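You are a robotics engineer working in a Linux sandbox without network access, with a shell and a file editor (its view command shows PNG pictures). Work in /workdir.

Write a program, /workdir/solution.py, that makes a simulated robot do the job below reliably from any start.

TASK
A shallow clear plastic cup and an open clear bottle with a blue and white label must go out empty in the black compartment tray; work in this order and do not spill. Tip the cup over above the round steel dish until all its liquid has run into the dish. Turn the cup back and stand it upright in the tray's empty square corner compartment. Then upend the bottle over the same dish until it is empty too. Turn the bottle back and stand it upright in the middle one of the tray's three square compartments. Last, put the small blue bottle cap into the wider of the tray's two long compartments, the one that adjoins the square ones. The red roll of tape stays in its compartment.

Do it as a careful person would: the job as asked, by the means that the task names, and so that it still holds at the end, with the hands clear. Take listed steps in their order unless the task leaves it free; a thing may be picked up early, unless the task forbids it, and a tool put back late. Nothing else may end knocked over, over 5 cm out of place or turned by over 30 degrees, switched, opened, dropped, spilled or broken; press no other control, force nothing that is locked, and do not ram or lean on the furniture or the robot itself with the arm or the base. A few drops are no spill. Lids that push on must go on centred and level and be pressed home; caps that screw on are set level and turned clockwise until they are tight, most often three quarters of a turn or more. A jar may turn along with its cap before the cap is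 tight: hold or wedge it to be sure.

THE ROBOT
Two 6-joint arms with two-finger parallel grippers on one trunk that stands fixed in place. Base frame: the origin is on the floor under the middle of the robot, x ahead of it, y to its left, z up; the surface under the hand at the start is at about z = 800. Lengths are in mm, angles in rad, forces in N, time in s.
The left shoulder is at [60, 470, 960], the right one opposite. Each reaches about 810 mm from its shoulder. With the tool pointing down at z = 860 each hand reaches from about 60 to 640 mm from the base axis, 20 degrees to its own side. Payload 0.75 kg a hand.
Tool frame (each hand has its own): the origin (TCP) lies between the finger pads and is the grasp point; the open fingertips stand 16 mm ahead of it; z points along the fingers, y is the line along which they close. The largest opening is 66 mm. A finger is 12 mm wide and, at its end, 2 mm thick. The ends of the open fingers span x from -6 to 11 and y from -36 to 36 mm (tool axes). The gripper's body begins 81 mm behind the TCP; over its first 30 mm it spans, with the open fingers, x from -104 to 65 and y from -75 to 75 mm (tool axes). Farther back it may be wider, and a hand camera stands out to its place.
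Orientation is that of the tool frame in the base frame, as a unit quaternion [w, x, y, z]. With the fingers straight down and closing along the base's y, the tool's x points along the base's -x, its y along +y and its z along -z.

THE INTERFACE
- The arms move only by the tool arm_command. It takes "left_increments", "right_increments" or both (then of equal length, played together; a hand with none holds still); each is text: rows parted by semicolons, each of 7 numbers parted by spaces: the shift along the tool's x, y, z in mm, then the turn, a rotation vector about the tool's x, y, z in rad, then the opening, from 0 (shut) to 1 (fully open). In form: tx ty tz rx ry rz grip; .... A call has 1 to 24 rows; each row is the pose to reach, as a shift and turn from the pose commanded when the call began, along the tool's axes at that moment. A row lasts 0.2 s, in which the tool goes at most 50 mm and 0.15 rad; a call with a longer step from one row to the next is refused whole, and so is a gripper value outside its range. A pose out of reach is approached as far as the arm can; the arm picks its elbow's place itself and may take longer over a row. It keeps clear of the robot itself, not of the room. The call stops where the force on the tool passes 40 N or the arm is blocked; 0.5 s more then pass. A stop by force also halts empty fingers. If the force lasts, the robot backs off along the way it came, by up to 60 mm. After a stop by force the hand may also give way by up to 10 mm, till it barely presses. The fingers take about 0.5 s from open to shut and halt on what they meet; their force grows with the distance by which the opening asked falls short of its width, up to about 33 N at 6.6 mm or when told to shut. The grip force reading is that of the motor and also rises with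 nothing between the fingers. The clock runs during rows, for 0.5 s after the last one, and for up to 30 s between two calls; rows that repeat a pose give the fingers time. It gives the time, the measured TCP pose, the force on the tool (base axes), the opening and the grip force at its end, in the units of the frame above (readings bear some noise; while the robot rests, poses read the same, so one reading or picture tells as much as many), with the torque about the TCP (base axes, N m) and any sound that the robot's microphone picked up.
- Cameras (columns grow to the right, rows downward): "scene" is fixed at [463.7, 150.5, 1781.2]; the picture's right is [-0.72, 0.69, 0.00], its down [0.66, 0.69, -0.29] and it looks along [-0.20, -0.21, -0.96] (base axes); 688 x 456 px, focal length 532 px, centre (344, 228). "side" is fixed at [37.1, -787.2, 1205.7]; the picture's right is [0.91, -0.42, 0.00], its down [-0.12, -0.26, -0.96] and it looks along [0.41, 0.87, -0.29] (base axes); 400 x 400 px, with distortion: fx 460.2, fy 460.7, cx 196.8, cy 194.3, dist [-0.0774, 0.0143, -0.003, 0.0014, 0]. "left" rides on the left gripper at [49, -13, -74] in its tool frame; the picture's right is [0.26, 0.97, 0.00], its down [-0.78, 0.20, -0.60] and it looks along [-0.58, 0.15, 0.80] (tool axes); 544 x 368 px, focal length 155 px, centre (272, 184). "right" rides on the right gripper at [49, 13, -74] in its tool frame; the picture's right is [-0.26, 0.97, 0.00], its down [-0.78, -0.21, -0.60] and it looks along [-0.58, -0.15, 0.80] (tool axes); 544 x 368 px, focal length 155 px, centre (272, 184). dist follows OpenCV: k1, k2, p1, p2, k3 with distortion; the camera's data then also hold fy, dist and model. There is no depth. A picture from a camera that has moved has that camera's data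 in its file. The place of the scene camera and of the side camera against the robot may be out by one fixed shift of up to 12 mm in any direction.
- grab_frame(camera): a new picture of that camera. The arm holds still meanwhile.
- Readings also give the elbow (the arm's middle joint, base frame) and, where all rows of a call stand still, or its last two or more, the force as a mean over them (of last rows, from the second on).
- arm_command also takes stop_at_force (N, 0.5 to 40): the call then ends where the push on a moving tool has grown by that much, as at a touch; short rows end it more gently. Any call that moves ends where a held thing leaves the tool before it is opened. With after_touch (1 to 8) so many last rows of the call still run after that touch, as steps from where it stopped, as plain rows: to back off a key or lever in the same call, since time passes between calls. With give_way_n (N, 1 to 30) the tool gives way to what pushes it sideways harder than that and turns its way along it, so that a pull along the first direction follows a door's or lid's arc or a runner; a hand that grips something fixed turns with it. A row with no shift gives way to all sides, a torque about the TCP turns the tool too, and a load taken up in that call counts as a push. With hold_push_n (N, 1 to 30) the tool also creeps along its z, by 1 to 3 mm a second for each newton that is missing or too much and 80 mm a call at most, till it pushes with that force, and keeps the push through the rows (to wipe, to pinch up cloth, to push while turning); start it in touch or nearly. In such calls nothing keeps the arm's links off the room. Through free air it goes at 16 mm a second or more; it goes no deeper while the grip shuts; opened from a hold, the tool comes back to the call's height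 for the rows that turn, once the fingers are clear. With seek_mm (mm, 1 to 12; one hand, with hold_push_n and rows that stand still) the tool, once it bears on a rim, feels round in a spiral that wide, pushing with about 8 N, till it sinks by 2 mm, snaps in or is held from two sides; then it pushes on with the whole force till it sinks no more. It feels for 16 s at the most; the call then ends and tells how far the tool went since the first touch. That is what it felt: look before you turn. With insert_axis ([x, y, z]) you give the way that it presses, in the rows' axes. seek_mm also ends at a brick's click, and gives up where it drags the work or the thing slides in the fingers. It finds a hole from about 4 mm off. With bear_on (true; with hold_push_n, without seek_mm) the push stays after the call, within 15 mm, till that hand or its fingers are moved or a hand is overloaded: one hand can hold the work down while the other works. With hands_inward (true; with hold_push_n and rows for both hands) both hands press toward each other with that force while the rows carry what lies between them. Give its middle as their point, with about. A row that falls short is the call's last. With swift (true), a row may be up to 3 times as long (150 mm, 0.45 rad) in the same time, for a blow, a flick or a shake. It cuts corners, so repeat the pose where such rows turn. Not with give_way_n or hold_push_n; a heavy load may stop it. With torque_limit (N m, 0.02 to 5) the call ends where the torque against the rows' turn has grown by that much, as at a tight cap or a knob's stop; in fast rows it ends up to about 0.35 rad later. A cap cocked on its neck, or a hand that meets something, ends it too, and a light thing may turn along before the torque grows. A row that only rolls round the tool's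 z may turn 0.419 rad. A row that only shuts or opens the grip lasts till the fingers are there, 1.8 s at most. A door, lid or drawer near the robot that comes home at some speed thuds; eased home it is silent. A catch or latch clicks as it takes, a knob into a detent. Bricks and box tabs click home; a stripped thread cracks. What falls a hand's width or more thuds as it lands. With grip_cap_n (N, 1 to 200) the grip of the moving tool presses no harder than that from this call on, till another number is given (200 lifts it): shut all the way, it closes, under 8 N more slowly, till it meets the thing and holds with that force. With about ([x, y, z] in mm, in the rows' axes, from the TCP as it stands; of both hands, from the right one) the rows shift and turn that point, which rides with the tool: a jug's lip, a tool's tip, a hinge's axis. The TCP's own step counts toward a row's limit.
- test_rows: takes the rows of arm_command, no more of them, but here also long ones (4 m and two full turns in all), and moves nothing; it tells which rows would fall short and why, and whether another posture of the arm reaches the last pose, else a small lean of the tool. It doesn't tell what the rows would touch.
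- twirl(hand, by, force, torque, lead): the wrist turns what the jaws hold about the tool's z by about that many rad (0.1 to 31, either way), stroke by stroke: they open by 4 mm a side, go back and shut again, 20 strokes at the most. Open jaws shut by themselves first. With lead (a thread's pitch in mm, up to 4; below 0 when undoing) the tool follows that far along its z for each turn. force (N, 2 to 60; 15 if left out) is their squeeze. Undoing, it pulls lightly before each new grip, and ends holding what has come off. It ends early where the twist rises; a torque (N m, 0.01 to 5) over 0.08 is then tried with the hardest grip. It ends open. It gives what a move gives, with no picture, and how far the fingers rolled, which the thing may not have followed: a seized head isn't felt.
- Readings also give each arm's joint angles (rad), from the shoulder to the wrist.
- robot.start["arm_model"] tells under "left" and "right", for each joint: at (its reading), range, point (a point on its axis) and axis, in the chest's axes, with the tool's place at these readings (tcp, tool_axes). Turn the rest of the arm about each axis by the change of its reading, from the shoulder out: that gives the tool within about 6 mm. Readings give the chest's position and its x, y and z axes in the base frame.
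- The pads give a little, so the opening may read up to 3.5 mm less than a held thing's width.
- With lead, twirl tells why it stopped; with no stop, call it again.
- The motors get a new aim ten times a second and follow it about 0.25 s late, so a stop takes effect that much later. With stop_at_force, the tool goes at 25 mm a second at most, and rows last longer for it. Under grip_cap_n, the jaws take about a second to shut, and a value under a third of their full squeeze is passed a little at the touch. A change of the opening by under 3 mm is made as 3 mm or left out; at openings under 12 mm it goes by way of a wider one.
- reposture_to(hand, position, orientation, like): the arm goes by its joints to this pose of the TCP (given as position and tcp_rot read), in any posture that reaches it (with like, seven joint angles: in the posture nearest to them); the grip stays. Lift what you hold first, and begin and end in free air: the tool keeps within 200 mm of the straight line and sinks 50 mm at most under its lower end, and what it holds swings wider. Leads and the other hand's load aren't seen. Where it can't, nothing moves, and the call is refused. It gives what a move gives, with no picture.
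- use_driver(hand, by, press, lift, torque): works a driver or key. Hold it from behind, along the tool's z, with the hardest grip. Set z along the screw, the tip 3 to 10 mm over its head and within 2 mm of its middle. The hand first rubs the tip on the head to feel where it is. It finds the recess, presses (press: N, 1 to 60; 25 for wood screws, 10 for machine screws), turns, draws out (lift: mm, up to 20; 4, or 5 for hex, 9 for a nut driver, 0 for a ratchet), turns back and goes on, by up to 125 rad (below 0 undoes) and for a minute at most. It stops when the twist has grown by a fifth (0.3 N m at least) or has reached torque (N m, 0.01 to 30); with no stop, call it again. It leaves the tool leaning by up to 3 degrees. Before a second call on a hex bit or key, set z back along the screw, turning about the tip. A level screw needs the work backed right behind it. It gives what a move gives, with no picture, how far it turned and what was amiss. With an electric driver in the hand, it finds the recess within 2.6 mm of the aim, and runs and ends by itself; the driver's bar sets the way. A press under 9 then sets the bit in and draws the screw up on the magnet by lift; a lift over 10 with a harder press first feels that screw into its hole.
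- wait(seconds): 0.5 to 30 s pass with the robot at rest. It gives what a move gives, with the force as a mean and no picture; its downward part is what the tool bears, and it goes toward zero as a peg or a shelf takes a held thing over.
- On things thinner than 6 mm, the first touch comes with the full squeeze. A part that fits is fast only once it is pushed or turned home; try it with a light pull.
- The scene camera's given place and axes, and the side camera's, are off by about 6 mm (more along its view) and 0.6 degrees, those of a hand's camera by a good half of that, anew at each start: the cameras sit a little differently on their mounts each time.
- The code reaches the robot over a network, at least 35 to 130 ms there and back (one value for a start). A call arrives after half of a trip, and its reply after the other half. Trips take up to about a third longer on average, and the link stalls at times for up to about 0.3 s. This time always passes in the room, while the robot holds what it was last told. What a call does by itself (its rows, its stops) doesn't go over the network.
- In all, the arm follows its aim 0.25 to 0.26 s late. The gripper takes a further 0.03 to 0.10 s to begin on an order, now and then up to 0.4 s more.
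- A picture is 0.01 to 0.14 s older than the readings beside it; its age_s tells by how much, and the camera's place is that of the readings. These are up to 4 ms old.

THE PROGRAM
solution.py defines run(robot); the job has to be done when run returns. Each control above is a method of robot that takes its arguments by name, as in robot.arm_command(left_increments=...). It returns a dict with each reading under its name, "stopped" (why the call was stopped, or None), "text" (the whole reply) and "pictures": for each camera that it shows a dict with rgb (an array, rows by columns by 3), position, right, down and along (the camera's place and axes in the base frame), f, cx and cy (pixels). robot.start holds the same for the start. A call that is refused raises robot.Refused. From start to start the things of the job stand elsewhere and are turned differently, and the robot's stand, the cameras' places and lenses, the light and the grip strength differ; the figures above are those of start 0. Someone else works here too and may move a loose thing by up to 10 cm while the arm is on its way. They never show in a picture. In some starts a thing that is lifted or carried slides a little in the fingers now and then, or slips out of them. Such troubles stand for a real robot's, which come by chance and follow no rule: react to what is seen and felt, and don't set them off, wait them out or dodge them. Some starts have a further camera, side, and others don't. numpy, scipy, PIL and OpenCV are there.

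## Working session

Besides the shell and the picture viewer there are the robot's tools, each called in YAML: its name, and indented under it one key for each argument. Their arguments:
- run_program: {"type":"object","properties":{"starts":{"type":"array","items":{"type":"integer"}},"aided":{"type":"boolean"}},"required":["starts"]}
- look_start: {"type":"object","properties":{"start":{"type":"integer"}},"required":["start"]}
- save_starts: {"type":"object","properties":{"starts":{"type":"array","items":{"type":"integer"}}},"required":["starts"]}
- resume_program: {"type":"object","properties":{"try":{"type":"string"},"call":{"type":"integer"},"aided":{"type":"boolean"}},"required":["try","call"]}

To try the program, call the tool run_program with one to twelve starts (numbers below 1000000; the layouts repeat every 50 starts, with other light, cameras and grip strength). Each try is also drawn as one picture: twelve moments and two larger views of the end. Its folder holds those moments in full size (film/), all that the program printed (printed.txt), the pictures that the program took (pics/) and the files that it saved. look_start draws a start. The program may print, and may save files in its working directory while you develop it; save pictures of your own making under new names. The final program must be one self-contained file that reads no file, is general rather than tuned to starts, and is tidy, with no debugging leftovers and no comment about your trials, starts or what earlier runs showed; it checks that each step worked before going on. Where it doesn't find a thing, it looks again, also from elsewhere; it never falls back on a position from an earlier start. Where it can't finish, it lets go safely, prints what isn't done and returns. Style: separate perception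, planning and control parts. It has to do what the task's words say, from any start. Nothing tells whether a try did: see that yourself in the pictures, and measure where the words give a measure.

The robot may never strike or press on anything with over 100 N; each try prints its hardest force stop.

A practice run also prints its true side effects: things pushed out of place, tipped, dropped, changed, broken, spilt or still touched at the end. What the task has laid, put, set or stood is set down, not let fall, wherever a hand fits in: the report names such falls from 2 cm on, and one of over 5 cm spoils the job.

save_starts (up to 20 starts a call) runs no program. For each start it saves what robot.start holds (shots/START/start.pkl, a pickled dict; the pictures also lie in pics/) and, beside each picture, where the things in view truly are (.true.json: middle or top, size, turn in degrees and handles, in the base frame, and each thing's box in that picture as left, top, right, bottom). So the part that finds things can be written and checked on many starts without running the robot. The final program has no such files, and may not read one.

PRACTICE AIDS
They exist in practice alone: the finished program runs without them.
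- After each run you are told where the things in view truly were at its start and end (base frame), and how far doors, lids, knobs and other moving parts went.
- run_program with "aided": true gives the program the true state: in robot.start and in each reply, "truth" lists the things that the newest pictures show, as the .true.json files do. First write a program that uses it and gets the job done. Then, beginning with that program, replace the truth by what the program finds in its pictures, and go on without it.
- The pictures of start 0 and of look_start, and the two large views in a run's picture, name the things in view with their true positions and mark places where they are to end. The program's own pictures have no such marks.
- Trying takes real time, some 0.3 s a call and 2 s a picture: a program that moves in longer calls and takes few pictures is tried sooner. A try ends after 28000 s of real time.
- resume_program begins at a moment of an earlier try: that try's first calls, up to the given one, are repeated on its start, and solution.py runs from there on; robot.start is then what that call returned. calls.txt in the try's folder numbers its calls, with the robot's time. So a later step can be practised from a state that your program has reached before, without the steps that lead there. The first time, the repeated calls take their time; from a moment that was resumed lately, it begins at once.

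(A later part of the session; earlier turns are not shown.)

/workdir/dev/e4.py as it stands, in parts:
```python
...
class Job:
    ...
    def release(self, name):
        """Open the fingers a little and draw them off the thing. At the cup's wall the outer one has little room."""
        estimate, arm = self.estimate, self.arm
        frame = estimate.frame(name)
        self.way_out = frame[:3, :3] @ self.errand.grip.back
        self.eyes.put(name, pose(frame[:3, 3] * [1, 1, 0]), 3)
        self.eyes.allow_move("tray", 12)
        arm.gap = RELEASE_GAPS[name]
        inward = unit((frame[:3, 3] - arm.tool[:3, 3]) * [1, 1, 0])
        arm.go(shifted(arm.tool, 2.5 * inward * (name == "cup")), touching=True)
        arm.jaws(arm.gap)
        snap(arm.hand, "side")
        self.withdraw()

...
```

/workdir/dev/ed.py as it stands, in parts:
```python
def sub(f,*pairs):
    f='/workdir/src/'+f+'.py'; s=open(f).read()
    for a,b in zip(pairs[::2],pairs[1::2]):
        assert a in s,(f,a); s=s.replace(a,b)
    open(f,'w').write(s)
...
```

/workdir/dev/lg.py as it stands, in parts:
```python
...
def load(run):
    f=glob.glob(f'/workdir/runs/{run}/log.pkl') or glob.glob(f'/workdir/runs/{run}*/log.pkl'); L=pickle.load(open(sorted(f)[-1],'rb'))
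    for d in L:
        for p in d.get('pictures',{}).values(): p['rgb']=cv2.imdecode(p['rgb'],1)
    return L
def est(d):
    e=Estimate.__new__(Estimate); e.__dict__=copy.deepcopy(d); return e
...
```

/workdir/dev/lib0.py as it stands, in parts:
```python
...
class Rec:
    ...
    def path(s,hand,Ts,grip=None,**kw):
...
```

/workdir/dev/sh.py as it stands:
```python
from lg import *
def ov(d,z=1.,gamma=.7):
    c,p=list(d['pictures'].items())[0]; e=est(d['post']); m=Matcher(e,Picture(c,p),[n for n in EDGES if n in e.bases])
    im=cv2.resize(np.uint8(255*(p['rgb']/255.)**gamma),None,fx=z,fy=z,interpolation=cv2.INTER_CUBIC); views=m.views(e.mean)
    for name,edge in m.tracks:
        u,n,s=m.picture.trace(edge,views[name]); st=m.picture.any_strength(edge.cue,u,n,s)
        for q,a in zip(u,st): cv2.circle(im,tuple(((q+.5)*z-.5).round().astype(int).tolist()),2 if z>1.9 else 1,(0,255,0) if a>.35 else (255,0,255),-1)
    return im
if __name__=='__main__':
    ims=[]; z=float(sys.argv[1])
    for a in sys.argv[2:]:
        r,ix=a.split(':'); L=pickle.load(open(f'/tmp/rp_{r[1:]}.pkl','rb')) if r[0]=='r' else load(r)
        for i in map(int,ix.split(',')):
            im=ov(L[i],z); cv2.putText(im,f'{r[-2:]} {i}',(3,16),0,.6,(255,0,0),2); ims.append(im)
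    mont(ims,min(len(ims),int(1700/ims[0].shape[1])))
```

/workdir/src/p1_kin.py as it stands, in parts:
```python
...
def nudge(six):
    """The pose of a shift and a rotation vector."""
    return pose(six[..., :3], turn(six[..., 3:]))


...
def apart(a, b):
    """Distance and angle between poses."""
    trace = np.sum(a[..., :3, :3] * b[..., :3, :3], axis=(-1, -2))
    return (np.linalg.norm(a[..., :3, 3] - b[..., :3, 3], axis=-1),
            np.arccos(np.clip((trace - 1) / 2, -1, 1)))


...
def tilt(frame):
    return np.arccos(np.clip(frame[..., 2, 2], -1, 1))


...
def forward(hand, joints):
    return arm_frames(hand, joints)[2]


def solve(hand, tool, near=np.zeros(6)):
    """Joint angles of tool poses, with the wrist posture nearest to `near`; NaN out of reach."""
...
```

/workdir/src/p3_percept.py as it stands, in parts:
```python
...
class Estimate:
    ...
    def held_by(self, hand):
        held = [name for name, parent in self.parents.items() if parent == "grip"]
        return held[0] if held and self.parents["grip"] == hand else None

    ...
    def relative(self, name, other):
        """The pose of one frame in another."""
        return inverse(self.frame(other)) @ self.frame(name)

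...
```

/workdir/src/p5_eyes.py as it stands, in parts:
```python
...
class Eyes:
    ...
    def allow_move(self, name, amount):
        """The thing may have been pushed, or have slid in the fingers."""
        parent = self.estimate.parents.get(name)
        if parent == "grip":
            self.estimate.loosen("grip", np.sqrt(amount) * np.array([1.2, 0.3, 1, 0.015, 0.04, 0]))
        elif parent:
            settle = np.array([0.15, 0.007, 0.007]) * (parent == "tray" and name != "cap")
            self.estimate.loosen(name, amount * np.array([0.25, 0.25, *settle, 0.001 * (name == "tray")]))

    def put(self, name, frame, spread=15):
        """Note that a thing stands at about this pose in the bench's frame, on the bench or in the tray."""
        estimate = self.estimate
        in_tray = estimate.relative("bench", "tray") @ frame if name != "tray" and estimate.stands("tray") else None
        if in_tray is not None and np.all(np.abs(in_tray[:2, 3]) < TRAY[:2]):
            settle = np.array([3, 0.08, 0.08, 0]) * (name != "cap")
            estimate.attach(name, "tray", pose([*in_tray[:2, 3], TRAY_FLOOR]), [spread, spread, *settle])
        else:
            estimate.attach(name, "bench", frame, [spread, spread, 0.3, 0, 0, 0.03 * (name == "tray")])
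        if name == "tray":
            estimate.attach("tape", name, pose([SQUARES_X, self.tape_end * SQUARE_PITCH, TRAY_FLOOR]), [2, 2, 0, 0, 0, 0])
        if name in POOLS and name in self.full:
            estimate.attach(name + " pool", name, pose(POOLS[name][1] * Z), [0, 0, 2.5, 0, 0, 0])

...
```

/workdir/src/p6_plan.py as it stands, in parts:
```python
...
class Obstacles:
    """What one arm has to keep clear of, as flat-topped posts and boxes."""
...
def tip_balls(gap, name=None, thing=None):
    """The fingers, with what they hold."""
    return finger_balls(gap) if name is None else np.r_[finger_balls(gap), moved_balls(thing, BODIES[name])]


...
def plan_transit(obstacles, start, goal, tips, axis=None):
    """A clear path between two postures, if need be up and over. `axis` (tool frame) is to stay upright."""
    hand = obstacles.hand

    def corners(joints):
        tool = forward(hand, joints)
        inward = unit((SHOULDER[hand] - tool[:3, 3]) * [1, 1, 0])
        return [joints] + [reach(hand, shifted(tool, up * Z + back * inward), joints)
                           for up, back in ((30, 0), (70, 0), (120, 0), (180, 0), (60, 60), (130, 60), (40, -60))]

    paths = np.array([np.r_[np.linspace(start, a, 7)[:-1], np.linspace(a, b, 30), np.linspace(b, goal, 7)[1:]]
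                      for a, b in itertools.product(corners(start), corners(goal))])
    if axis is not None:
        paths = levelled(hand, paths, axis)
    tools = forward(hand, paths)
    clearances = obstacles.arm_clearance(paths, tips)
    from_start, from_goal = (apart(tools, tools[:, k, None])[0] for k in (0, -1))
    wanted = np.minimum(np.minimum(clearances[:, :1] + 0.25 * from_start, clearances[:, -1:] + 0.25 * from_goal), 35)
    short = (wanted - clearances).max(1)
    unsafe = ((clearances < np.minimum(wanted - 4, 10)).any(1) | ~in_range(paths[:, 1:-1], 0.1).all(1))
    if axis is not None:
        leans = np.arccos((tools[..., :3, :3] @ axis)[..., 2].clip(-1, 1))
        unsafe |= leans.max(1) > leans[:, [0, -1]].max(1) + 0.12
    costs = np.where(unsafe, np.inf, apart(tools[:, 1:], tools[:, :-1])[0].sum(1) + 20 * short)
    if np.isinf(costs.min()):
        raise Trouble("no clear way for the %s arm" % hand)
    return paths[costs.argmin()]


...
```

```bash
cd /workdir/dev; export OMP_NUM_THREADS=1 OPENBLAS_NUM_THREADS=1; python - <<'E'
from lg import *
L=load('049_start50')
for i in (134,138,142,145,150,171,179,189,202,203,204,206,209,210):
    e=est(L[i]['post']); P=e.relative('bottle','tray'); C=e.relative('cup','tray'); print(i,P[:3,3].round(1),np.degrees(tilt(P)).round(1),C[:3,3].round(1),np.degrees(tilt(C)).round(1))
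L=load('049_start278')
for i in (126,128,130):
    d=L[i]; print(i,d['call'],np.round(d['right_joint angles'],2),d['right_position'])
d=L[128]; print(d['text'][:700]); R=np.array([[float(v) for v in r.split()] for r in d['kw']['right_increments'].split(';')])
C=forward('right',L[126]['goal']); q=L[126]['goal']
for P in C@nudge(R[:,:6]):
    q=solve('right',P,q); print(q.round(2),P[:3,3].round())
E
python sh.py 1.2 049_start50:145,204; cat ../src/p3_percept.py | sed -n 1,330p | grep -n "def \|^class " | head -60
```

```text
134 [-38.4   0.8   4.5] 0.3 [-43.3  70.9   3.7] 9.9
138 [-36.5   1.3   3.9] 6.1 [-43.2  70.9   4. ] 9.6
142 [-26.5  17.9   2.2] 8.1 [-43.2  71.2   4. ] 9.8
145 [-25.7  20.    2.5] 9.2 [-43.3  71.2   4.1] 9.9
150 [-26.6  18.4   0.4] 8.7 [-43.7  71.4   4.1] 9.7
171 [-26.8  19.5   0.2] 9.0 [-43.4  71.4   4.1] 10.0
179 [-27.   20.    0.1] 9.3 [-43.4  71.4   4.2] 10.1
189 [-27.2  20.7  -0. ] 9.8 [-43.6  71.4   4.3] 10.0
202 [-26.8  20.6  -0.1] 9.8 [-44.4  72.1   4.4] 9.9
203 [-26.5  20.9  -0.1] 10.0 [-44.3  72.    4.4] 9.9
204 [-26.2  21.2  -0.2] 10.1 [-44.2  72.    4.5] 10.0
206 [-26.7  20.8  -0.3] 9.8 [-44.2  72.    4.5] 10.0
209 [-26.4  21.1  -0.4] 10.1 [-44.   71.8   4.5] 10.1
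210 [-34.8   3.9   2.9] 2.0 [-44.   71.8   4.6] 10.1
126 arm_command [ 1.06  0.24  0.    2.16  0.23 -0.42  0.06] [326.0, -30.6, 931.8]
128 arm_command [ 0.78  0.25  0.    1.74  0.32  0.01 -0.15] [478.0, -57.5, 1030.4]
130 arm_command [ 0.78  0.25  0.    1.74  0.32  0.01 -0.15] [478.1, -57.4, 1030.6]
t: 256.6
left_position: [373.6, 465.3, 1120.5]
left_tcp_rot: [0.119, -0.003, 0.993, -0.017]
left_wrist_force: [-0.3, 0.7, -0.2]
left_ft_torque: [0.01, -0.02, -0.05]
left_finger_gap: 65.9
left_gripper_force: 0.1
left_joint angles: [-0.007, -0.293, 0.0, 1.696, 0.035, 1.499, -0.002]
left_elbow: [30.1, 470.0, 1264.0]
right_position: [478.0, -57.5, 1030.4]
right_tcp_rot: [0.479, -0.251, 0.803, 0.249]
right_wrist_force: [-15.1, -8.9, -0.8]
right_ft_torque: [0.27, -0.31, -0.12]
right_finger_gap: 50.0
right_gripper_force: 19.3
right_joint angles: [0.778, 0.25, 0.0, 1.74, 0.323, 0.012, -0.148]
right_elbow: [153.8, -377.0, 1236.1]
right hand out of reach, approached as far as the arm can: row 21 (row 
[ 1.08  0.19  2.14  0.2  -0.38 -0.04] [318. -19. 963.]
[ 1.08  0.17  2.12  0.21 -0.35 -0.05] [318. -18. 974.]
[ 1.08  0.14  2.1   0.22 -0.31 -0.06] [317. -16. 986.]
[ 1.08  0.12  2.09  0.23 -0.27 -0.08] [316. -16. 998.]
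[ 1.08  0.09  2.07  0.25 -0.22 -0.1 ] [ 315.  -15. 1011.]
[ 1.08  0.07  2.06  0.27 -0.18 -0.14] [ 313.  -15. 1025.]
[ 1.08  0.04  2.04  0.32 -0.13 -0.19] [ 311.  -16. 1039.]
[ 1.08  0.01  2.02  0.43 -0.08 -0.31] [ 309.  -17. 1055.]
[ 1.08 -0.03  2.    0.94 -0.03 -0.83] [ 306.  -19. 1071.]
[ 1.05  0.03  1.97  1.17 -0.03 -1.05] [ 324.  -17. 1056.]
[ 1.02  0.05  1.93  1.31 -0.03 -1.19] [ 342.  -17. 1055.]
[ 0.99  0.08  1.9   1.3  -0.03 -1.19] [ 360.  -18. 1055.]
[ 0.97  0.11  1.87  1.57 -0.02 -1.46] [ 376.  -20. 1053.]
[ 0.94  0.13  1.84  1.52 -0.03 -1.41] [ 392.  -22. 1053.]
[ 0.92  0.15  1.82  1.78 -0.02 -1.68] [ 406.  -24. 1051.]
[ 0.9   0.17  1.79  1.7  -0.02 -1.6 ] [ 420.  -27. 1051.]
[ 0.88  0.19  1.77  1.77 -0.02 -1.68] [ 433.  -29. 1050.]
[ 0.86  0.21  1.75  1.83 -0.02 -1.74] [ 446.  -32. 1049.]
[ 0.84  0.23  1.73  1.88 -0.02 -1.79] [ 457.  -36. 1048.]
[ 0.82  0.24  1.71  2.25 -0.02 -2.16] [ 466.  -38. 1047.]
[ 0.81  0.26  1.7   0.77  0.03 -0.7 ] [ 469.  -36. 1045.]
[ 0.8   0.27  1.68  1.25  0.08 -1.21] [ 467.  -31. 1043.]
[ 0.79  0.28  1.67  1.38  0.17 -1.38] [ 458.  -22. 1042.]
[ 0.78  0.28  1.67  1.42  0.28 -1.47] [ 445.  -12. 1042.]
6:def camera_pose(data):
11:class Picture:
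14:    def __init__(self, camera, data):
25:    def pixels(self, points):
29:    def holds(self, pixels, margin=4):
32:    def sample(self, channel, pixels, blur):
41:    def strength(self, cue, pixels, normals, scale, blur=0.7):
50:    def may_show(self, cue, pixels, normals, blur=0.7):
56:    def any_strength(self, cue, *where):
60:    def trace(self, edge, frame):
71:class Estimate:
80:    def __init__(self, start):
94:    def note(self, readings):
99:    def reset(self, name, spread):
107:    def loosen(self, name, spread):
110:    def attach(self, name, parent, base, spread):
115:    def stands(self, name):
118:    def is_held(self, name):
121:    def held_by(self, hand):
125:    def forget(self, name):
129:    def adopt(self, match):
132:    def age_play(self):
143:    def offsets(self, hand, means=None):
147:    def true_joints(self, hand):
150:    def frame(self, name, means=None):
159:    def relative(self, name, other):
163:    def snapshot(self):
166:    def restore(self, snapshot):
174:class Matcher:
177:    def __init__(self, estimate, picture, names):
182:    def finger_mask(self):
193:    def behind_arms(self, points):
204:    def behind_things(self, name, points):
215:    def unhidden(self, name, points):
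225:    def visible_edges(self, name):
237:    def views(self, means):
242:    def scores(self, means, blur):
250:    def search(self, edge, pixels, normals, scales, windows):
266:    def refine(self, mean, windows):
296:    def guesses(self, draws, root):
304:    def match(self):
```

View /workdir/dev/m1.png

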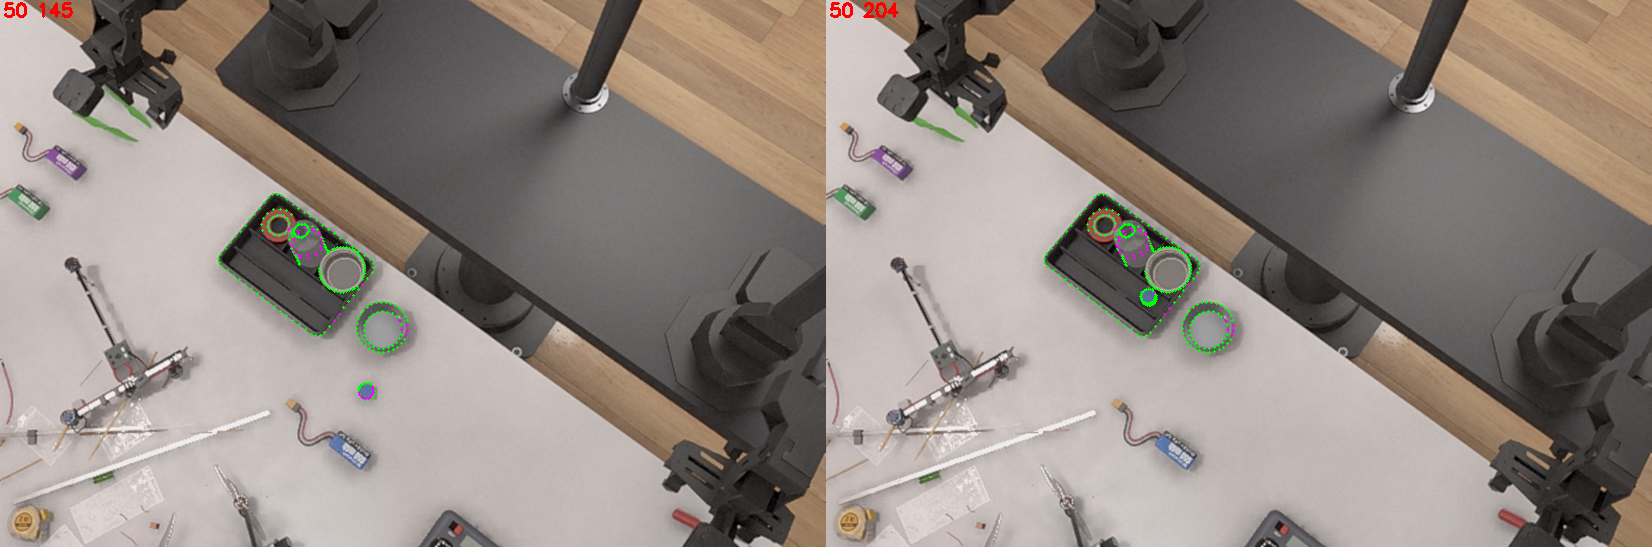

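```bash
cd /workdir/dev; export OMP_NUM_THREADS=1 OPENBLAS_NUM_THREADS=1; cat off.py | head -20; cat > tr.py <<'E'
"""replan logged transits; forearm roll while the wrist is straight"""
import os
from lg import *
from multiprocessing import Pool
def cases():
    if os.path.exists('transits.pkl'): return pickle.load(open('transits.pkl','rb'))
    out=[]
    for f in sorted(glob.glob('/workdir/runs/01[2-3]_*/log.pkl')+glob.glob('/workdir/runs/04[89]_*/log.pkl')):
        L=pickle.load(open(f,'rb')); post=None; last={}
        for i,d in enumerate(L):
            if 'post' in d: post=d['post']
            if 'goal' in d:
                h=d['hand']
                if h in last and post and apart(forward(h,last[h]),forward(h,d['goal']))[0]>90 and not (L[i-1]['call']=='note' or L[i-2]['call']=='note' and 'pour' in L[i-2]['text']) and not any(x['call']=='note' and x['text'][:4] in('pour','tilt') for x in L[max(0,i-5):i]):
                    out.append((f.split('/')[-2],i,h,last[h],d['goal'],post,d[h+'_finger_gap'],np.abs(d['miss']).max()))
                last[h]=d['goal']
    pickle.dump(out,open('transits.pkl','wb')); return out
def one(c):
    run,i,h,a,b,post,gap,miss=c; e=est(post); name=e.held_by(h); th=e.relative(name,h) if name else None
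    try: p=plan_transit(Obstacles(e,h),a,b,tip_balls(gap,name,th),th[:3,2] if name else None)
    except Trouble: return run,i,name,np.nan,np.nan,miss
    T=forward(h,p)
    return run,i,name,(np.abs(np.diff(p[:,3]))*np.maximum(1-np.abs(p[1:,4])/0.15,0)).sum(),apart(T[1:],T[:-1])[0].sum(),miss
if __name__=='__main__':
    R=Pool(2).map(one,cases()); v=np.array([r[3] for r in R]); print(len(R),'none',np.isnan(v).sum(),np.nanpercentile(v,[50,80,90,95,99,100]).round(2),'len',np.nanmean([r[4] for r in R]))
    for r in sorted(R,key=lambda r:-np.nan_to_num(r[3]))[:14]: print(r[:3],np.round(r[3:],2))
E
time python tr.py; grep -l "out of reach" /workdir/runs/*/printed.txt
```

```text
import pickle, sys, glob, time
exec(''.join(open(f).read() for f in sorted(glob.glob('/workdir/src/p[0-9]*.py'))))
note=snap=logged=lambda *a:None
np.set_printoptions(precision=2,suppress=True,linewidth=200)
NAMES={'tray':'parts tray','dish':'steel dish','cap':'lid','cup':'clear scrap cup','bottle':'alcohol bottle'}
def true_xy(tr): return {k:np.array(t['centre'][:2]) for k,n in NAMES.items() for t in tr if t['name']==n}
def mont(ims,n,f='/workdir/dev/m1.png'):
    ims=list(ims); H=max(i.shape[0] for i in ims); W=max(i.shape[1] for i in ims)
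    ims=[cv2.copyMakeBorder(i,0,H-i.shape[0],0,W-i.shape[1],0) for i in ims]
    while len(ims)%n: ims.append(ims[0]*0)
    cv2.imwrite(f,np.vstack([np.hstack(ims[j:j+n]) for j in range(0,len(ims),n)])[...,::-1])
def draw(m,rgb,z=2,mask=False):
    im=rgb.copy()
    if mask: im[m.hidden]=im[m.hidden]//2+np.uint8([60,0,0])
    im=cv2.resize(im,None,fx=z,fy=z,interpolation=cv2.INTER_CUBIC); views=m.views(m.estimate.mean)
    for name,edge in m.tracks:
        u,n,s=m.picture.trace(edge,views[name]); st=m.picture.strength(edge.cue,u,n,s)
        for p,a in zip(u,st): cv2.circle(im,tuple(((p+.5)*z-.5).round().astype(int).tolist()),1,(0,255,0) if a>.35 else (255,0,255),-1)
    return im
def truth_est(start,W,s=.35):
304 none 0 [0.   0.   0.01 0.07 0.24 1.09] len 475.8326745024407
('049_start28', 121, 'bottle') [  1.09 692.83   0.01]
('012_start128', 127, 'bottle') [  1.08 680.39   0.01]
('048_start228', 130, 'bottle') [  0.25 717.36   0.01]
('012_start126', 138, 'bottle') [  0.24 724.59   0.01]
('012_start129', 107, 'bottle') [  0.22 706.65   0.01]
('012_start130', 107, 'bottle') [  0.18 218.58   0.01]
('049_start250', 148, None) [  0.13 774.35   0.  ]
('013_start20', 35, 'cup') [  0.13 518.8    0.14]
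('049_start50', 251, None) [  0.12 655.49   0.  ]
('049_start150', 150, None) [  0.11 518.92   0.01]
('049_start50', 140, None) [  0.1  508.21   0.01]
('049_start78', 129, 'bottle') [  0.09 697.61   0.01]
('049_start100', 95, None) [  0.08 641.38   0.01]
('049_start250', 95, None) [  0.08 643.48   0.01]
/workdir/runs/004_start0/printed.txt
/workdir/runs/049_start278/printed.txt
real	0m47.965s
user	1m20.193s
sys	0m6.291s
```

```bash
cd /workdir/dev; export OMP_NUM_THREADS=1 OPENBLAS_NUM_THREADS=1; cat ed.py; python - <<'E'
from ed import *
sub('p6_plan.py','''    costs = np.where(unsafe, np.inf, apart(tools[:, 1:], tools[:, :-1])[0].sum(1) + 20 * short)
''','''    # The robot is given poses, and these don't tell it to roll the forearm while the wrist is straight.
    blind_roll = np.sum(np.abs(np.diff(paths[..., 3])) * np.maximum(1 - np.abs(paths[:, 1:, 4]) / 0.15, 0), 1)
    costs = np.where(unsafe, np.inf, apart(tools[:, 1:], tools[:, :-1])[0].sum(1) + 20 * short + 500 * blind_roll)
''')
sub('p5_eyes.py','''(parent == "tray" and name != "cap")''','''(parent == "tray" and name == "cup")''','''* (name != "cap")''','''* (name == "cup")''')
E
python tr.py | head -8; cat ../src/p3_percept.py
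```

```text
def sub(f,*pairs):
    f='/workdir/src/'+f+'.py'; s=open(f).read()
    for a,b in zip(pairs[::2],pairs[1::2]):
        assert a in s,(f,a); s=s.replace(a,b)
    open(f,'w').write(s)
def cut(f,a,b,new):
    f='/workdir/src/'+f+'.py'; s=open(f).read(); i=s.index(a); j=s.index(b,i) if b else len(s)
    open(f,'w').write(s[:i]+new+s[j:])
304 none 0 [0.   0.   0.01 0.07 0.24 1.09] len 475.8326745024407
('049_start28', 121, 'bottle') [  1.09 692.83   0.01]
('012_start128', 127, 'bottle') [  1.08 680.39   0.01]
('048_start228', 130, 'bottle') [  0.25 717.36   0.01]
('012_start126', 138, 'bottle') [  0.24 724.59   0.01]
('012_start129', 107, 'bottle') [  0.22 706.65   0.01]
('012_start130', 107, 'bottle') [  0.18 218.58   0.01]
('049_start250', 148, None) [  0.13 774.35   0.  ]

# ======================================================================================
# Perception: pictures, and the estimate of where everything truly is
# ======================================================================================

def camera_pose(data):
    left, _, right = np.linalg.svd(np.c_[data["right"], data["down"], data["along"]])
    return pose(data["position"], left @ right)


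class Picture:
    """A picture, split into brightness, blueness and redness relative to the bench's white."""

    def __init__(self, camera, data):
        self.camera, self.focal = camera, data["f"]
        self.centre = np.array([data["cx"], data["cy"]]) - 0.5
        rgb = data["rgb"].astype(np.float32)
        grey = rgb.mean(2)
        pale = (grey >= np.percentile(grey, 70)) & (np.ptp(rgb, axis=2) < 0.3 * grey + 10)
        r, g, b = np.moveaxis(rgb / np.maximum(np.median(rgb[pale], 0) if pale.any() else 200, 60), 2, 0)
        self.channels = np.float32([(r + g + b) / 3, b - (r + g) / 2, r - (g + b) / 2])
        self.size = np.array(grey.shape[::-1])
        self.blurred = {}

    def pixels(self, points):
        """Pixels of points in the camera's frame."""
        return points[..., :2] / np.maximum(points[..., 2:], 1.0) * self.focal + self.centre

    def holds(self, pixels, margin=4):
        return np.all((pixels > margin) & (pixels < self.size - 1 - margin), -1)

    def sample(self, channel, pixels, blur):
        if (channel, blur) not in self.blurred:
            self.blurred[channel, blur] = cv2.GaussianBlur(self.channels[channel], (0, 0), blur)
        places = np.clip(pixels, -10, 5000).astype(np.float32).reshape(-1, 2)
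        padded = np.r_[places, np.zeros((-len(places) % 1024, 2), np.float32)].reshape(-1, 1024, 2)
        values = cv2.remap(self.blurred[channel, blur], padded, None, cv2.INTER_LINEAR,
                           borderMode=cv2.BORDER_REPLICATE)
        return values.ravel()[:len(places)].reshape(pixels.shape[:-1])

    def strength(self, cue, pixels, normals, scale, blur=0.7):
        """How well edges show at these pixels; about 1 where they do. `scale` is in pixels a mm."""
        reach = np.maximum(1.8 + blur, 3.0 * scale)[..., None] if cue.ridge else 0.5 + blur
        inner, outer = (self.sample(cue.channel, pixels + side * reach * normals, blur) for side in (-1, 1))
        if cue.ridge:
            middle = self.sample(cue.channel, pixels, blur)
            return np.minimum((middle - inner) / cue.contrast, (middle - outer) / cue.contrast)
        return self.may_show(cue, pixels, normals, blur) * (inner - outer) / cue.contrast

    def may_show(self, cue, pixels, normals, blur=0.7):
        if cue.ground:
            ground = self.sample(LIGHT, pixels + (1.5 + 3 * blur) * normals, blur)
            return (ground > cue.ground[0]) & (ground < cue.ground[1])
        return np.ones(pixels.shape[:-1], bool)

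    def any_strength(self, cue, *where):
        """The same against whatever background."""
        return np.max([self.strength(look, *where) for look in {cue, ELSEWHERE.get(cue, cue)}], 0)

    def trace(self, edge, frame):
        """Pixels, outward normals and scales of an edge whose thing has this pose in the camera's frame."""
        points = apply(frame, edge.points)
        pixels = self.pixels(points)
        along = unit(self.pixels(apply(frame, edge.points + 0.2 * edge.along)) - pixels)
        normals = along[..., ::-1] * [1, -1]
        outward = np.sum((self.pixels(apply(frame, edge.points + 0.2 * edge.outward)) - pixels) * normals, -1)
        scales = self.focal / np.maximum(points[..., 2], 1.0)
        return pixels, normals * np.sign(outward)[..., None], scales


class Estimate:
    """A Kalman estimate of small corrections, six to a frame, in a tree of frames.

    The frames are the hands (whose corrections are joint offsets), the cameras and the things.
    """

    OFFSET_SPREAD = np.radians([0.5, 0.5, 0.5, 1.5, 1.5, 3.5])
    PLAY_SPREAD = np.array([1.5, 1.5, 1.5, 3, 3, 3]) * 1e-3

    def __init__(self, start):
        self.slots, self.parents, self.bases = {}, {}, {}
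        self.mean, self.covariance = np.zeros(0), np.zeros((0, 0))
        self.joints, self.gaps, self.last_joints = {}, {}, {}
        self.note(start)
        self.attach("bench", None, pose(BENCH_Z * Z), [0, 0, 1.5, 0, 0, 0])
        self.attach("scene camera", None, camera_pose(start["pictures"]["scene"]), [8, 8, 9] + [0.007] * 3)
        for hand in HANDS:
            self.reset(hand, self.OFFSET_SPREAD)
            self.reset(hand + " play", self.PLAY_SPREAD)
            self.last_joints[hand] = self.joints[hand]
            mount = inverse(forward(hand, self.joints[hand])) @ camera_pose(start["pictures"][hand])
            self.attach(hand + " camera", hand, mount, [3, 3, 3] + [0.005] * 3)

    def note(self, readings):
        for hand in HANDS:
            self.joints[hand] = np.delete(np.array(readings[hand + "_joint angles"], float), 2)
            self.gaps[hand] = max(readings[hand + "_finger_gap"], 0.0)

    def reset(self, name, spread):
        if name not in self.slots:
            self.slots[name] = len(self.mean) + np.arange(6)
            self.mean, self.covariance = np.pad(self.mean, (0, 6)), np.pad(self.covariance, (0, 6))
        slot = self.slots[name]
        self.mean[slot], self.covariance[slot], self.covariance[:, slot] = 0, 0, 0
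        self.loosen(name, spread)

    def loosen(self, name, spread):
        self.covariance[self.slots[name], self.slots[name]] += np.square(spread) + 1e-12

    def attach(self, name, parent, base, spread):
        """From now on the frame rides on this parent, at about this pose in the parent's frame."""
        self.parents[name], self.bases[name] = parent, base
        self.reset(name, spread)

    def stands(self, name):
        return self.parents.get(name) in ("bench", "tray")

    def is_held(self, name):
        return self.parents.get(name) == "grip"

    def held_by(self, hand):
        held = [name for name, parent in self.parents.items() if parent == "grip"]
        return held[0] if held and self.parents["grip"] == hand else None

    def forget(self, name):
        self.parents.pop(name, None)
        self.bases.pop(name, None)

    def adopt(self, match):
        self.mean, self.covariance = match.mean, match.covariance

    def age_play(self):
        """The share of the hands' errors that isn't constant fades as the arms move."""
        for hand in HANDS:
            keep = 0.97 * np.exp(-np.abs(self.joints[hand] - self.last_joints[hand]).sum())
            slot = self.slots[hand + " play"]
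            self.mean[slot] *= keep
            self.covariance[slot] *= keep
            self.covariance[:, slot] *= keep
            self.loosen(hand + " play", self.PLAY_SPREAD * np.sqrt(1 - keep ** 2))
            self.last_joints[hand] = self.joints[hand]

    def offsets(self, hand, means=None):
        means = self.mean if means is None else means
        return means[..., self.slots[hand]] + means[..., self.slots[hand + " play"]]

    def true_joints(self, hand):
        return self.joints[hand] + self.offsets(hand)

    def frame(self, name, means=None):
        """The pose of a frame in the base frame; one for each of the given means."""
        means = self.mean if means is None else means
        if name is None:
            return np.eye(4)
        if name in HANDS:
            return forward(name, self.joints[name] + self.offsets(name, means))
        return self.frame(self.parents[name], means) @ self.bases[name] @ nudge(means[..., self.slots[name]])

    def relative(self, name, other):
        """The pose of one frame in another."""
        return inverse(self.frame(other)) @ self.frame(name)

    def snapshot(self):
        return copy.deepcopy(vars(self))

    def restore(self, snapshot):
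        vars(self).update(snapshot)


Track = namedtuple("Track", "name edge")
Match = namedtuple("Match", "mean covariance score shares counts")


class Matcher:
    """Fits the edges that the estimate expects in a picture to those that it shows."""

    def __init__(self, estimate, picture, names):
        self.estimate, self.picture, self.camera = estimate, picture, picture.camera + " camera"
        self.hidden = self.finger_mask()
        self.tracks = [Track(name, edge) for name in names for edge in self.visible_edges(name)]

    def finger_mask(self):
        mask = np.zeros(self.picture.size[::-1], np.uint8)
        hand = self.picture.camera
        if hand in HANDS:
            view = self.estimate.relative(hand, self.camera)
            for side, corners in zip((1, -1), finger_corners(self.estimate.gaps[hand])):
                root = corners[0] * [0, 1, 0] + np.array([[21, 14, -30], [21, 20, -50], [-20, 20, -72], [-25, -20, -72]]) * [1, side, 1]
                outline = self.picture.pixels(apply(view, np.r_[corners, root]))
                cv2.fillConvexPoly(mask, cv2.convexHull(np.int32(np.clip(outline, -3000, 3000))), 1)
        return cv2.dilate(mask, np.ones((9, 9), np.uint8)) > 0

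    def behind_arms(self, points):
        """Which of these points (base frame) the arms hide."""
        estimate, eye = self.estimate, self.estimate.frame(self.camera)[:3, 3]
        balls = np.concatenate([np.r_[arm_balls(hand, estimate.true_joints(hand)),
                                      moved_balls(estimate.frame(hand), finger_balls(estimate.gaps[hand]))]
                                for hand in HANDS if hand != self.picture.camera])
        centres, lengths = balls[:, :3] - eye, np.linalg.norm(points - eye, axis=1, keepdims=True)
        depths = unit(points - eye) @ centres.T
        through = np.sum(centres ** 2, 1) - depths ** 2 < (balls[:, 3] + 2) ** 2
        return np.any(through & (depths > 0) & (depths < lengths), 1)

    def behind_things(self, name, points):
        """Which of these points (base frame) of one thing the others hide."""
        estimate, hidden = self.estimate, np.zeros(len(points), bool)
        for other in {"tray", *SCREENS} & set(estimate.bases) - {name, PART_OF.get(name)}:
            local, eye = apply(inverse(estimate.frame(other)), points), estimate.relative(self.camera, other)[:3, 3]
            if other == "tray":
                hidden |= behind_walls(local, eye)
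            elif (name, other) not in SHOWS_THROUGH:
                hidden |= behind_round(SCREENS[other], local, eye)
        return hidden

    def unhidden(self, name, points):
        """Which of these points (base frame) the camera can see."""
        local = apply(inverse(self.estimate.frame(self.camera)), points)
        pixels = self.picture.pixels(local)
        seen = self.picture.holds(pixels) & (local[..., 2] > 15)
        if name == self.picture.camera:
            return seen
        column, row = np.clip(pixels, 0, self.picture.size - 1).astype(int).T
        return seen & ~(self.hidden[row, column] | self.behind_arms(points) | self.behind_things(name, points))

    def visible_edges(self, name):
        frame = self.estimate.frame(name)
        eye = self.estimate.relative(self.camera, name)[:3, 3]
        if name not in HANDS and np.linalg.norm(eye) > 900 and self.picture.camera in HANDS:
            return []
        edges = finger_edges(self.estimate.gaps[name]) if name in HANDS else EDGES[name](eye)
        if not edges:
            return []
        seen = self.unhidden(name, apply(frame, np.concatenate([edge.points for edge in edges])))
        keeps = np.split(seen, np.cumsum([len(edge.points) for edge in edges])[:-1])
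        return [part(edge, keep) for edge, keep in zip(edges, keeps) if keep.any()]

    def views(self, means):
        """Each tracked thing's pose in the camera's frame."""
        camera = inverse(self.estimate.frame(self.camera, means))
        return {name: camera @ self.estimate.frame(name, means) for name in {track.name for track in self.tracks}}

    def scores(self, means, blur):
        """How much of the expected edges shows under each of these means."""
        views, total = self.views(means), 0
        for name, edge in self.tracks:
            pixels, normals, scales = self.picture.trace(edge, views[name])
            total = total + np.clip(self.picture.any_strength(edge.cue, pixels, normals, scales, blur), 0, 1).sum(-1)
        return total

    def search(self, edge, pixels, normals, scales, windows):
        """For each point, how far along its normal the edge shows best, and whether it does show."""
        limit = np.ceil(windows.max()) + 1
        steps = np.arange(-limit, limit + 0.25, 0.5)
        places = (pixels[:, None, None] + normals[:, None, None] * steps[:, None, None]
                  + (normals[:, ::-1] * [1, -1])[:, None, None] * np.array([-1.2, 0, 1.2])[:, None])
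        strength = self.picture.any_strength(edge.cue, places, normals[:, None, None], scales[:, None, None]).mean(-1)
        before, here, after = strength[:, :-2], strength[:, 1:-1], strength[:, 2:]
        near = steps[1:-1] / windows[:, None]
        merit = np.where((here >= before) & (here > after) & (here > 0.35) & (np.abs(near) <= 1),
                         np.tanh(here / 1.5) * np.exp(-0.5 * near ** 2), 0)
        rows, best = np.arange(len(pixels)), merit.argmax(1)
        before, here, after = before[rows, best], here[rows, best], after[rows, best]
        fine = 0.25 * (before - after) / np.minimum(before - 2 * here + after, -1e-6)
        return steps[1:-1][best] + np.clip(fine, -0.5, 0.5), merit[rows, best] > 0

    def refine(self, mean, windows):
        """An iterated, robust Kalman update that begins at this mean and narrows its search."""
        prior, root = self.estimate.mean, np.linalg.cholesky(self.estimate.covariance)
        names = np.concatenate([[name] * len(edge.points) for name, edge in self.tracks])
        state = np.linalg.solve(root, mean - prior)
        for window in windows:
            views = self.views(prior + root @ state + np.r_[np.zeros((1, len(prior))), 1e-3 * root.T])
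            slopes, misses, found, noise, due = [], [], [], [], []
            for name, edge in self.tracks:
                pixels, normals, scales = self.picture.trace(edge, views[name][0])
                moved = self.picture.pixels(apply(views[name][1:], edge.points)) - pixels
                slopes.append(np.sum(moved * normals, -1).T / 1e-3)
                noise.append(np.hypot(0.5, 0.4 * scales))
                miss, shows = self.search(edge, pixels, normals, scales, np.maximum(window, 3 * noise[-1]))
                misses.append(miss)
                found.append(shows)
                due.append(self.picture.may_show(edge.cue, pixels, normals))
            slopes, misses, found, noise, due = map(np.concatenate, (slopes, misses, found, noise, due))
            aims, width = misses + slopes @ state, np.maximum(noise, window / 4)
            for _ in range(4):
                weights = found / (width ** 2 + (aims - slopes @ state) ** 2)
                information = np.eye(len(state)) + slopes.T @ (slopes * weights[:, None])
                state = np.linalg.solve(information, slopes.T @ (weights * aims))
        fits = found & (np.abs(aims - slopes @ state) < 1.6 * noise)
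        covariance = root @ np.linalg.solve(information, root.T)
        outcomes = {name: fits[(names == name) & (due | fits)] for name in set(names[due | fits])}
        return Match(prior + root @ state, (covariance + covariance.T) / 2, fits.sum() - 1.3 * state @ state,
                     {name: hits.mean() for name, hits in outcomes.items()},
                     {name: len(hits) for name, hits in outcomes.items()})

    def guesses(self, draws, root):
        """Means worth refining: the best of the draws, each improved by narrower draws around it."""
        guesses = self.estimate.mean + 1.2 * draws @ root.T
        best = guesses[np.argsort(-self.scores(guesses, 3.0))[:6]]
        near = best[:, None] + 0.3 * draws[:200] @ root.T
        scores = self.scores(near.reshape(-1, len(root)), 2.0).reshape(len(best), -1)
        return list(near[np.arange(len(best)), scores.argmax(1)])

    def match(self):
        """The best fit, from the estimate itself and, if that is in doubt by some pixels, from guesses around it."""
        if not self.tracks:
            return Match(self.estimate.mean, self.estimate.covariance, 0, {}, {})
        root = np.linalg.cholesky(self.estimate.covariance)
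        draws = np.random.default_rng(0).normal(size=(1500, len(root)))
        views = self.views(self.estimate.mean + draws[:50] @ root.T)
        doubt = max(self.picture.pixels(apply(views[name], edge.points)).std(0).mean() for name, edge in self.tracks)
        starts = [self.estimate.mean] + (self.guesses(draws, root) if doubt > 2 else [])
        windows = (10, 7, 5, 3, 2, 2) if doubt > 2 else (4, 3, 2, 2)
        return max((self.refine(start, windows) for start in starts), key=lambda match: match.score)Traceback (most recent call last):
  File "<stdin>", line 2, in <module>
  File "/workdir/dev/ed.py", line 2, in sub
    f='/workdir/src/'+f+'.py'; s=open(f).read()
                                 ~~~~^^^
FileNotFoundError: [Errno 2] No such file or directory: '/workdir/src/p6_plan.py.py'
```

```bash
cd /workdir/dev; export OMP_NUM_THREADS=1 OPENBLAS_NUM_THREADS=1; python - <<'E'
from ed import *
sub('p6_plan','''    costs = np.where(unsafe, np.inf, apart(tools[:, 1:], tools[:, :-1])[0].sum(1) + 20 * short)
''','''    # The robot is given poses, and these don't tell it to roll the forearm while the wrist is straight.
    blind_roll = np.sum(np.abs(np.diff(paths[..., 3])) * np.maximum(1 - np.abs(paths[:, 1:, 4]) / 0.15, 0), 1)
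    costs = np.where(unsafe, np.inf, apart(tools[:, 1:], tools[:, :-1])[0].sum(1) + 20 * short + 500 * blind_roll)
''')
sub('p5_eyes','''(parent == "tray" and name != "cap")''','''(parent == "tray" and name == "cup")''','''* (name != "cap")''','''* (name == "cup")''')
E
python tr.py | head -6; cat ../src/p2_shapes.py
```

```text
304 none 0 [0.   0.   0.01 0.06 0.11 0.13] len 476.1037227265472
('049_start250', 148, None) [  0.13 774.35   0.  ]
('013_start20', 35, 'cup') [  0.13 518.8    0.14]
('049_start50', 251, None) [  0.12 655.49   0.  ]
('049_start150', 150, None) [  0.11 518.92   0.01]
('049_start50', 140, None) [  0.1  508.21   0.01]

# ======================================================================================
# Perception: the things' shapes and the edges that they show
# ======================================================================================

# Each thing's frame lies in the middle of its foot, z up. Profiles are (radius, height) pairs.
CUP = np.array([[30.5, 0], [36.5, 26], [40.2, 31.8]])
CUP_POOL = np.array([31.4, 9.5])
BOTTLE = np.array([[27.3, 3], [27.3, 97], [11.3, 129], [10.5, 148]])
BOTTLE_RING = np.array([12.4, 131])
BOTTLE_BAND = np.array([77.6, 89])
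BOTTLE_POOL = np.array([26.8, 14])
DISH = np.array([[37.5, 0], [44.8, 33.3]])
DISH_FLOOR = np.array([33.8, 6])
CAP = np.array([[13.8, 0.5], [13.2, 14.5]])
TAPE = np.array([[31.6, 0], [31.6, 19.5]])
TAPE_HOLE = np.array([20.0])
# The tray's y runs along its long side, its x from the square compartments to the long ones.
TRAY = np.array([84.6, 119.8, 16.6])          # half width, half length, corner radius
TRAY_WALL = np.array([[0.0, 32], [11, 0]])    # (inset, height)
TRAY_FLOOR, TRAY_TOP, SQUARES_X, SQUARE_PITCH, LONG_X = 4.0, 32.6, -38.0, 74.0, 21.0
# The compartments' openings (least and most x and y): three square ones, the wide and the narrow long one.
OPENINGS = np.array([[[-80, -115], [-1, -38]], [[-80, -35.5], [-1, 35.5]], [[-80, 38], [-1, 115]],
                     [[1, -115], [41, 115]], [[43.5, -115], [80, 115]]])
# Corners of a finger's outline in the tool frame, y from its pad: outer edge, tip, tip, inner edge.
FINGER = np.array([[17.2, 20.2, -25], [8.65, 0.65, 17.9], [-1.0, 0.2, 16.4], [-22.5, 6.0, -45]])

LIGHT, BLUE, RED = range(3)
# A cue says how an edge looks: in which channel its inside differs from its outside, and by about how much.
# A ridge is a thin line. An edge with a ground counts only where its outside's brightness lies in that range.
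Cue = namedtuple("Cue", "channel contrast ridge ground", defaults=(False, None))
DARK, STEEL, CLEAR, SHEEN, BRIGHT = (Cue(LIGHT, contrast) for contrast in (-0.3, -0.12, -0.06, 0.12, 0.45))
CAP_BLUE, BAND_BLUE, RING_BLUE = Cue(BLUE, 0.2), Cue(BLUE, 0.07), Cue(BLUE, 0.1, ridge=True)
TAPE_RED, CUP_TINT, LIQUID = Cue(RED, 0.2), Cue(BLUE, -0.025), Cue(RED, -0.035)
DARK_ON_LIT = DARK._replace(ground=(0.62, 9))
CAP_FOOT, CAP_BRIM = DARK._replace(ground=(0.4, 9)), Cue(BLUE, 0.12, ground=(0, 0.33))
# How the same edges look against other backgrounds than the bench.
ELSEWHERE = {CUP_TINT: SHEEN, CLEAR: SHEEN, STEEL: BRIGHT, CAP_BLUE: DARK, DARK: CAP_BLUE, CAP_FOOT: CAP_BLUE,
             RING_BLUE: DARK._replace(ridge=True)}

# Points of an edge, with the way along it and the way out of the thing.
Edge = namedtuple("Edge", "points along outward cue")


def part(edge, keep):
    return Edge(edge.points[keep], edge.along[keep], edge.outward[keep], edge.cue)


def ring(radius, height, cue, count=24):
    outward = flat((np.arange(count) + 0.5) * 2 * np.pi / count)
    return Edge(radius * outward + height * Z, np.cross(Z, outward), outward, cue)


def silhouette(levels, eye):
    """Of the level outlines of a convex thing, the parts that lie outermost as seen from the eye."""
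    ways = np.array([level.points for level in levels]) - eye
    out, down = np.sum(ways * levels[0].outward, -1), -ways[..., 2]
    outermost = np.arctan2(out, np.where(down[:, :1].sum() > 0, down, -down)).argmax(0)
    return [part(level, outermost == k) for k, level in enumerate(levels)]


def flanks(low, high, eye, cue, count):
    """The two side lines of a cone's silhouette."""
    slope, distance = (high[0] - low[0]) / (high[1] - low[1]), np.hypot(eye[0], eye[1])
    cosine = (low[0] + slope * (eye[2] - low[1])) / max(distance, 1e-6)
    edges = []
    for side in (1, -1) if abs(cosine) < 0.9 else ():
        outward = flat(np.arctan2(eye[1], eye[0]) + side * np.arccos(cosine))
        ends = [r * outward + z * Z for r, z in (low, high)]
        points = np.linspace(*ends, count + 2)[1:-1]
        edges.append(Edge(points, 0 * points + unit(ends[1] - ends[0]), 0 * points + outward, cue))
    return edges


def tray_edges(eye):
    half_x, half_y, radius = TRAY
    corners = np.array([[1, 1, 0], [-1, 1, 0], [-1, -1, 0], [1, -1, 0]]) * [half_x - radius, half_y - radius, 0]
    centres, headings = [], []
    for k, count in enumerate((11, 16, 11, 16)):
        centres += [corners[k]] * 2 + list(np.linspace(corners[k], corners[(k + 1) % 4], count))
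        headings += [k + 1 / 3, k + 2 / 3] + [k + 1] * count
    outward = flat(np.array(headings) * np.pi / 2)
    cue = DARK if np.linalg.norm(eye) > 600 else DARK_ON_LIT
    return silhouette([Edge(np.array(centres) + (radius - inset) * outward + z * Z, np.cross(Z, outward),
                            outward, cue) for inset, z in TRAY_WALL], eye)


def crossing(points, eye, height):
    """Where the lines of sight to these points pass this height."""
    shares = (height - points[:, 2:]) / np.maximum(eye[2] - points[:, 2:], 1e-3)
    return (points + shares * (eye - points))[:, :2]


def compartment(points, margin=0.0):
    """Which compartment lies under each point (tray frame); -1 for a wall, -2 beside the tray."""
    places = points[..., None, :2]
    within = np.all((places > OPENINGS[:, 0] + margin) & (places < OPENINGS[:, 1] - margin), -1)
    return np.where(within.any(-1), within.argmax(-1), np.where(np.all(np.abs(points[..., :2]) < TRAY[:2], -1), -1, -2))


def behind_walls(points, eye):
    """Which points (tray frame) the tray's walls hide."""
    return (points[:, 2] < TRAY_TOP - 1) & (compartment(points) != compartment(crossing(points, eye, TRAY_TOP)))


def behind_round(profile, points, eye):
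    """Which points a round thing hides (all in its frame)."""
    rays, lengths = unit(points - eye), np.linalg.norm(points - eye, axis=1, keepdims=True)
    depths = (rays @ (profile[[0, -1], 1].mean() * Z - eye))[:, None] + np.linspace(-60, 60, 49)
    x, y, z = np.moveaxis(eye + rays[:, None] * depths[..., None], -1, 0)
    inside = np.hypot(x, y) < np.interp(z, profile[:, 1], profile[:, 0], left=0, right=0)
    return np.any(inside & (depths > 0) & (depths < lengths), 1)


def tape_edges(eye):
    hole = ring(TAPE_HOLE[0], TAPE[1, 1], TAPE_RED, 12)
    edges = [silhouette([ring(*level, TAPE_RED, 16) for level in TAPE], eye)[1], hole._replace(outward=-hole.outward)]
    return [part(edge, np.abs(crossing(edge.points, eye, 30)).max(1) < 35) for edge in edges]


def dish_edges(eye):
    rim, floor = ring(*DISH[1], STEEL, 32), ring(*DISH_FLOOR, SHEEN, 24)
    rim = silhouette([ring(*DISH[0], STEEL, 32), rim], eye)[1]
    floor = part(floor, np.linalg.norm(crossing(floor.points, eye, DISH[1, 1]), axis=1) < DISH[1, 0] - 4)
    return [rim, floor, *flanks(*DISH, eye, STEEL, 4)]


def cap_edges(eye):
    foot, top = silhouette([ring(*CAP[0], CAP_FOOT, 24), ring(*CAP[1], CAP_BLUE, 24)], eye)
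    brim = Edge(foot.outward * CAP[1, 0] + CAP[1, 1] * Z, foot.along, foot.outward, CAP_BRIM)
    return [foot, top, brim] if eye[2] > CAP[1, 1] + 20 else [foot, top]


def cup_edges(eye):
    foot, rim = (ring(*level, CUP_TINT, 48) for level in CUP[::2])
    outline = silhouette([foot, rim], eye)
    return [outline[0], rim if eye[2] > CUP[2, 1] + 25 else outline[1], *flanks(CUP[0], CUP[1], eye, CUP_TINT, 4)]


def pool_edges(radius):
    return lambda eye: [ring(radius[0], 0, LIQUID, 24)] if eye[2] > 0.3 * np.hypot(eye[0], eye[1]) else []


def bottle_edges(eye):
    low, high = (ring(BOTTLE[0, 0], z, BAND_BLUE, 12) for z in BOTTLE_BAND)
    shoulder = silhouette([ring(*level, CLEAR, 16) for level in BOTTLE[:3]], eye)[1]
    edges = [ring(*BOTTLE_RING, RING_BLUE, 32), *flanks(BOTTLE[0], BOTTLE[1], eye, CLEAR, 14)]
    if eye[2] > BOTTLE[-1, 1]:
        edges.append(shoulder)
    if abs(eye[2] - BOTTLE_BAND[0]) < 2 * np.hypot(eye[0], eye[1]):
        edges += [low._replace(outward=0 * low.points - Z), high._replace(outward=0 * low.points + Z)]
    return edges


def finger_corners(gap):
    return [(FINGER + gap / 2 * Y) * [1, side, 1] for side in (1, -1)]


def finger_edges(gap):
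    edges = []
    for side, corners in zip((1, -1), finger_corners(gap)):
        for k, shares, outward in ((0, np.linspace(0.45, 0.95, 7), X), (1, np.array([0.35, 0.65]), -side * Y),
                                   (2, np.linspace(0.06, 0.85, 9), -side * Y)):
            points = corners[k] + shares[:, None] * (corners[k + 1] - corners[k])
            edges.append(Edge(points, 0 * points + unit(corners[k + 1] - corners[k]), 0 * points + outward, DARK))
    return edges


EDGES = {"tray": tray_edges, "tape": tape_edges, "dish": dish_edges, "cap": cap_edges, "cup": cup_edges,
         "bottle": bottle_edges, "cup pool": pool_edges(CUP_POOL), "bottle pool": pool_edges(BOTTLE_POOL)}
POOLS = {"cup": CUP_POOL, "bottle": BOTTLE_POOL}
PART_OF = {"tape": "tray", "cup pool": "cup", "bottle pool": "bottle"}

# The profiles of the things that hide or blur what lies behind them. The black tray shows well through the cup.
SCREENS = {"dish": np.array([[39, 0], [46.5, 33], [46, 37]]), "bottle": BOTTLE[:3] + [1, 0], "cup": CUP + [1, 0]}
SHOWS_THROUGH = {("tray", "cup"), ("tape", "cup")}
# Colours that a thing has to show: (radius, height) of a ring on or round it, channel, least and most value.
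TONES = {"cap": [((10, 15), BLUE, 0.15, 1.5), ((7, 15), RED, -1, -0.08),
                 ((20, 10), BLUE, -0.3, 0.1), ((27, 10), BLUE, -0.3, 0.1)],
         "dish": [((38, 26), LIGHT, 0.25, 1.0), ((38, 26), RED, -0.08, 0.08), ((38, 26), BLUE, -0.08, 0.1),
                  ((15, 26), LIGHT, 0.3, 2.5)]}
```

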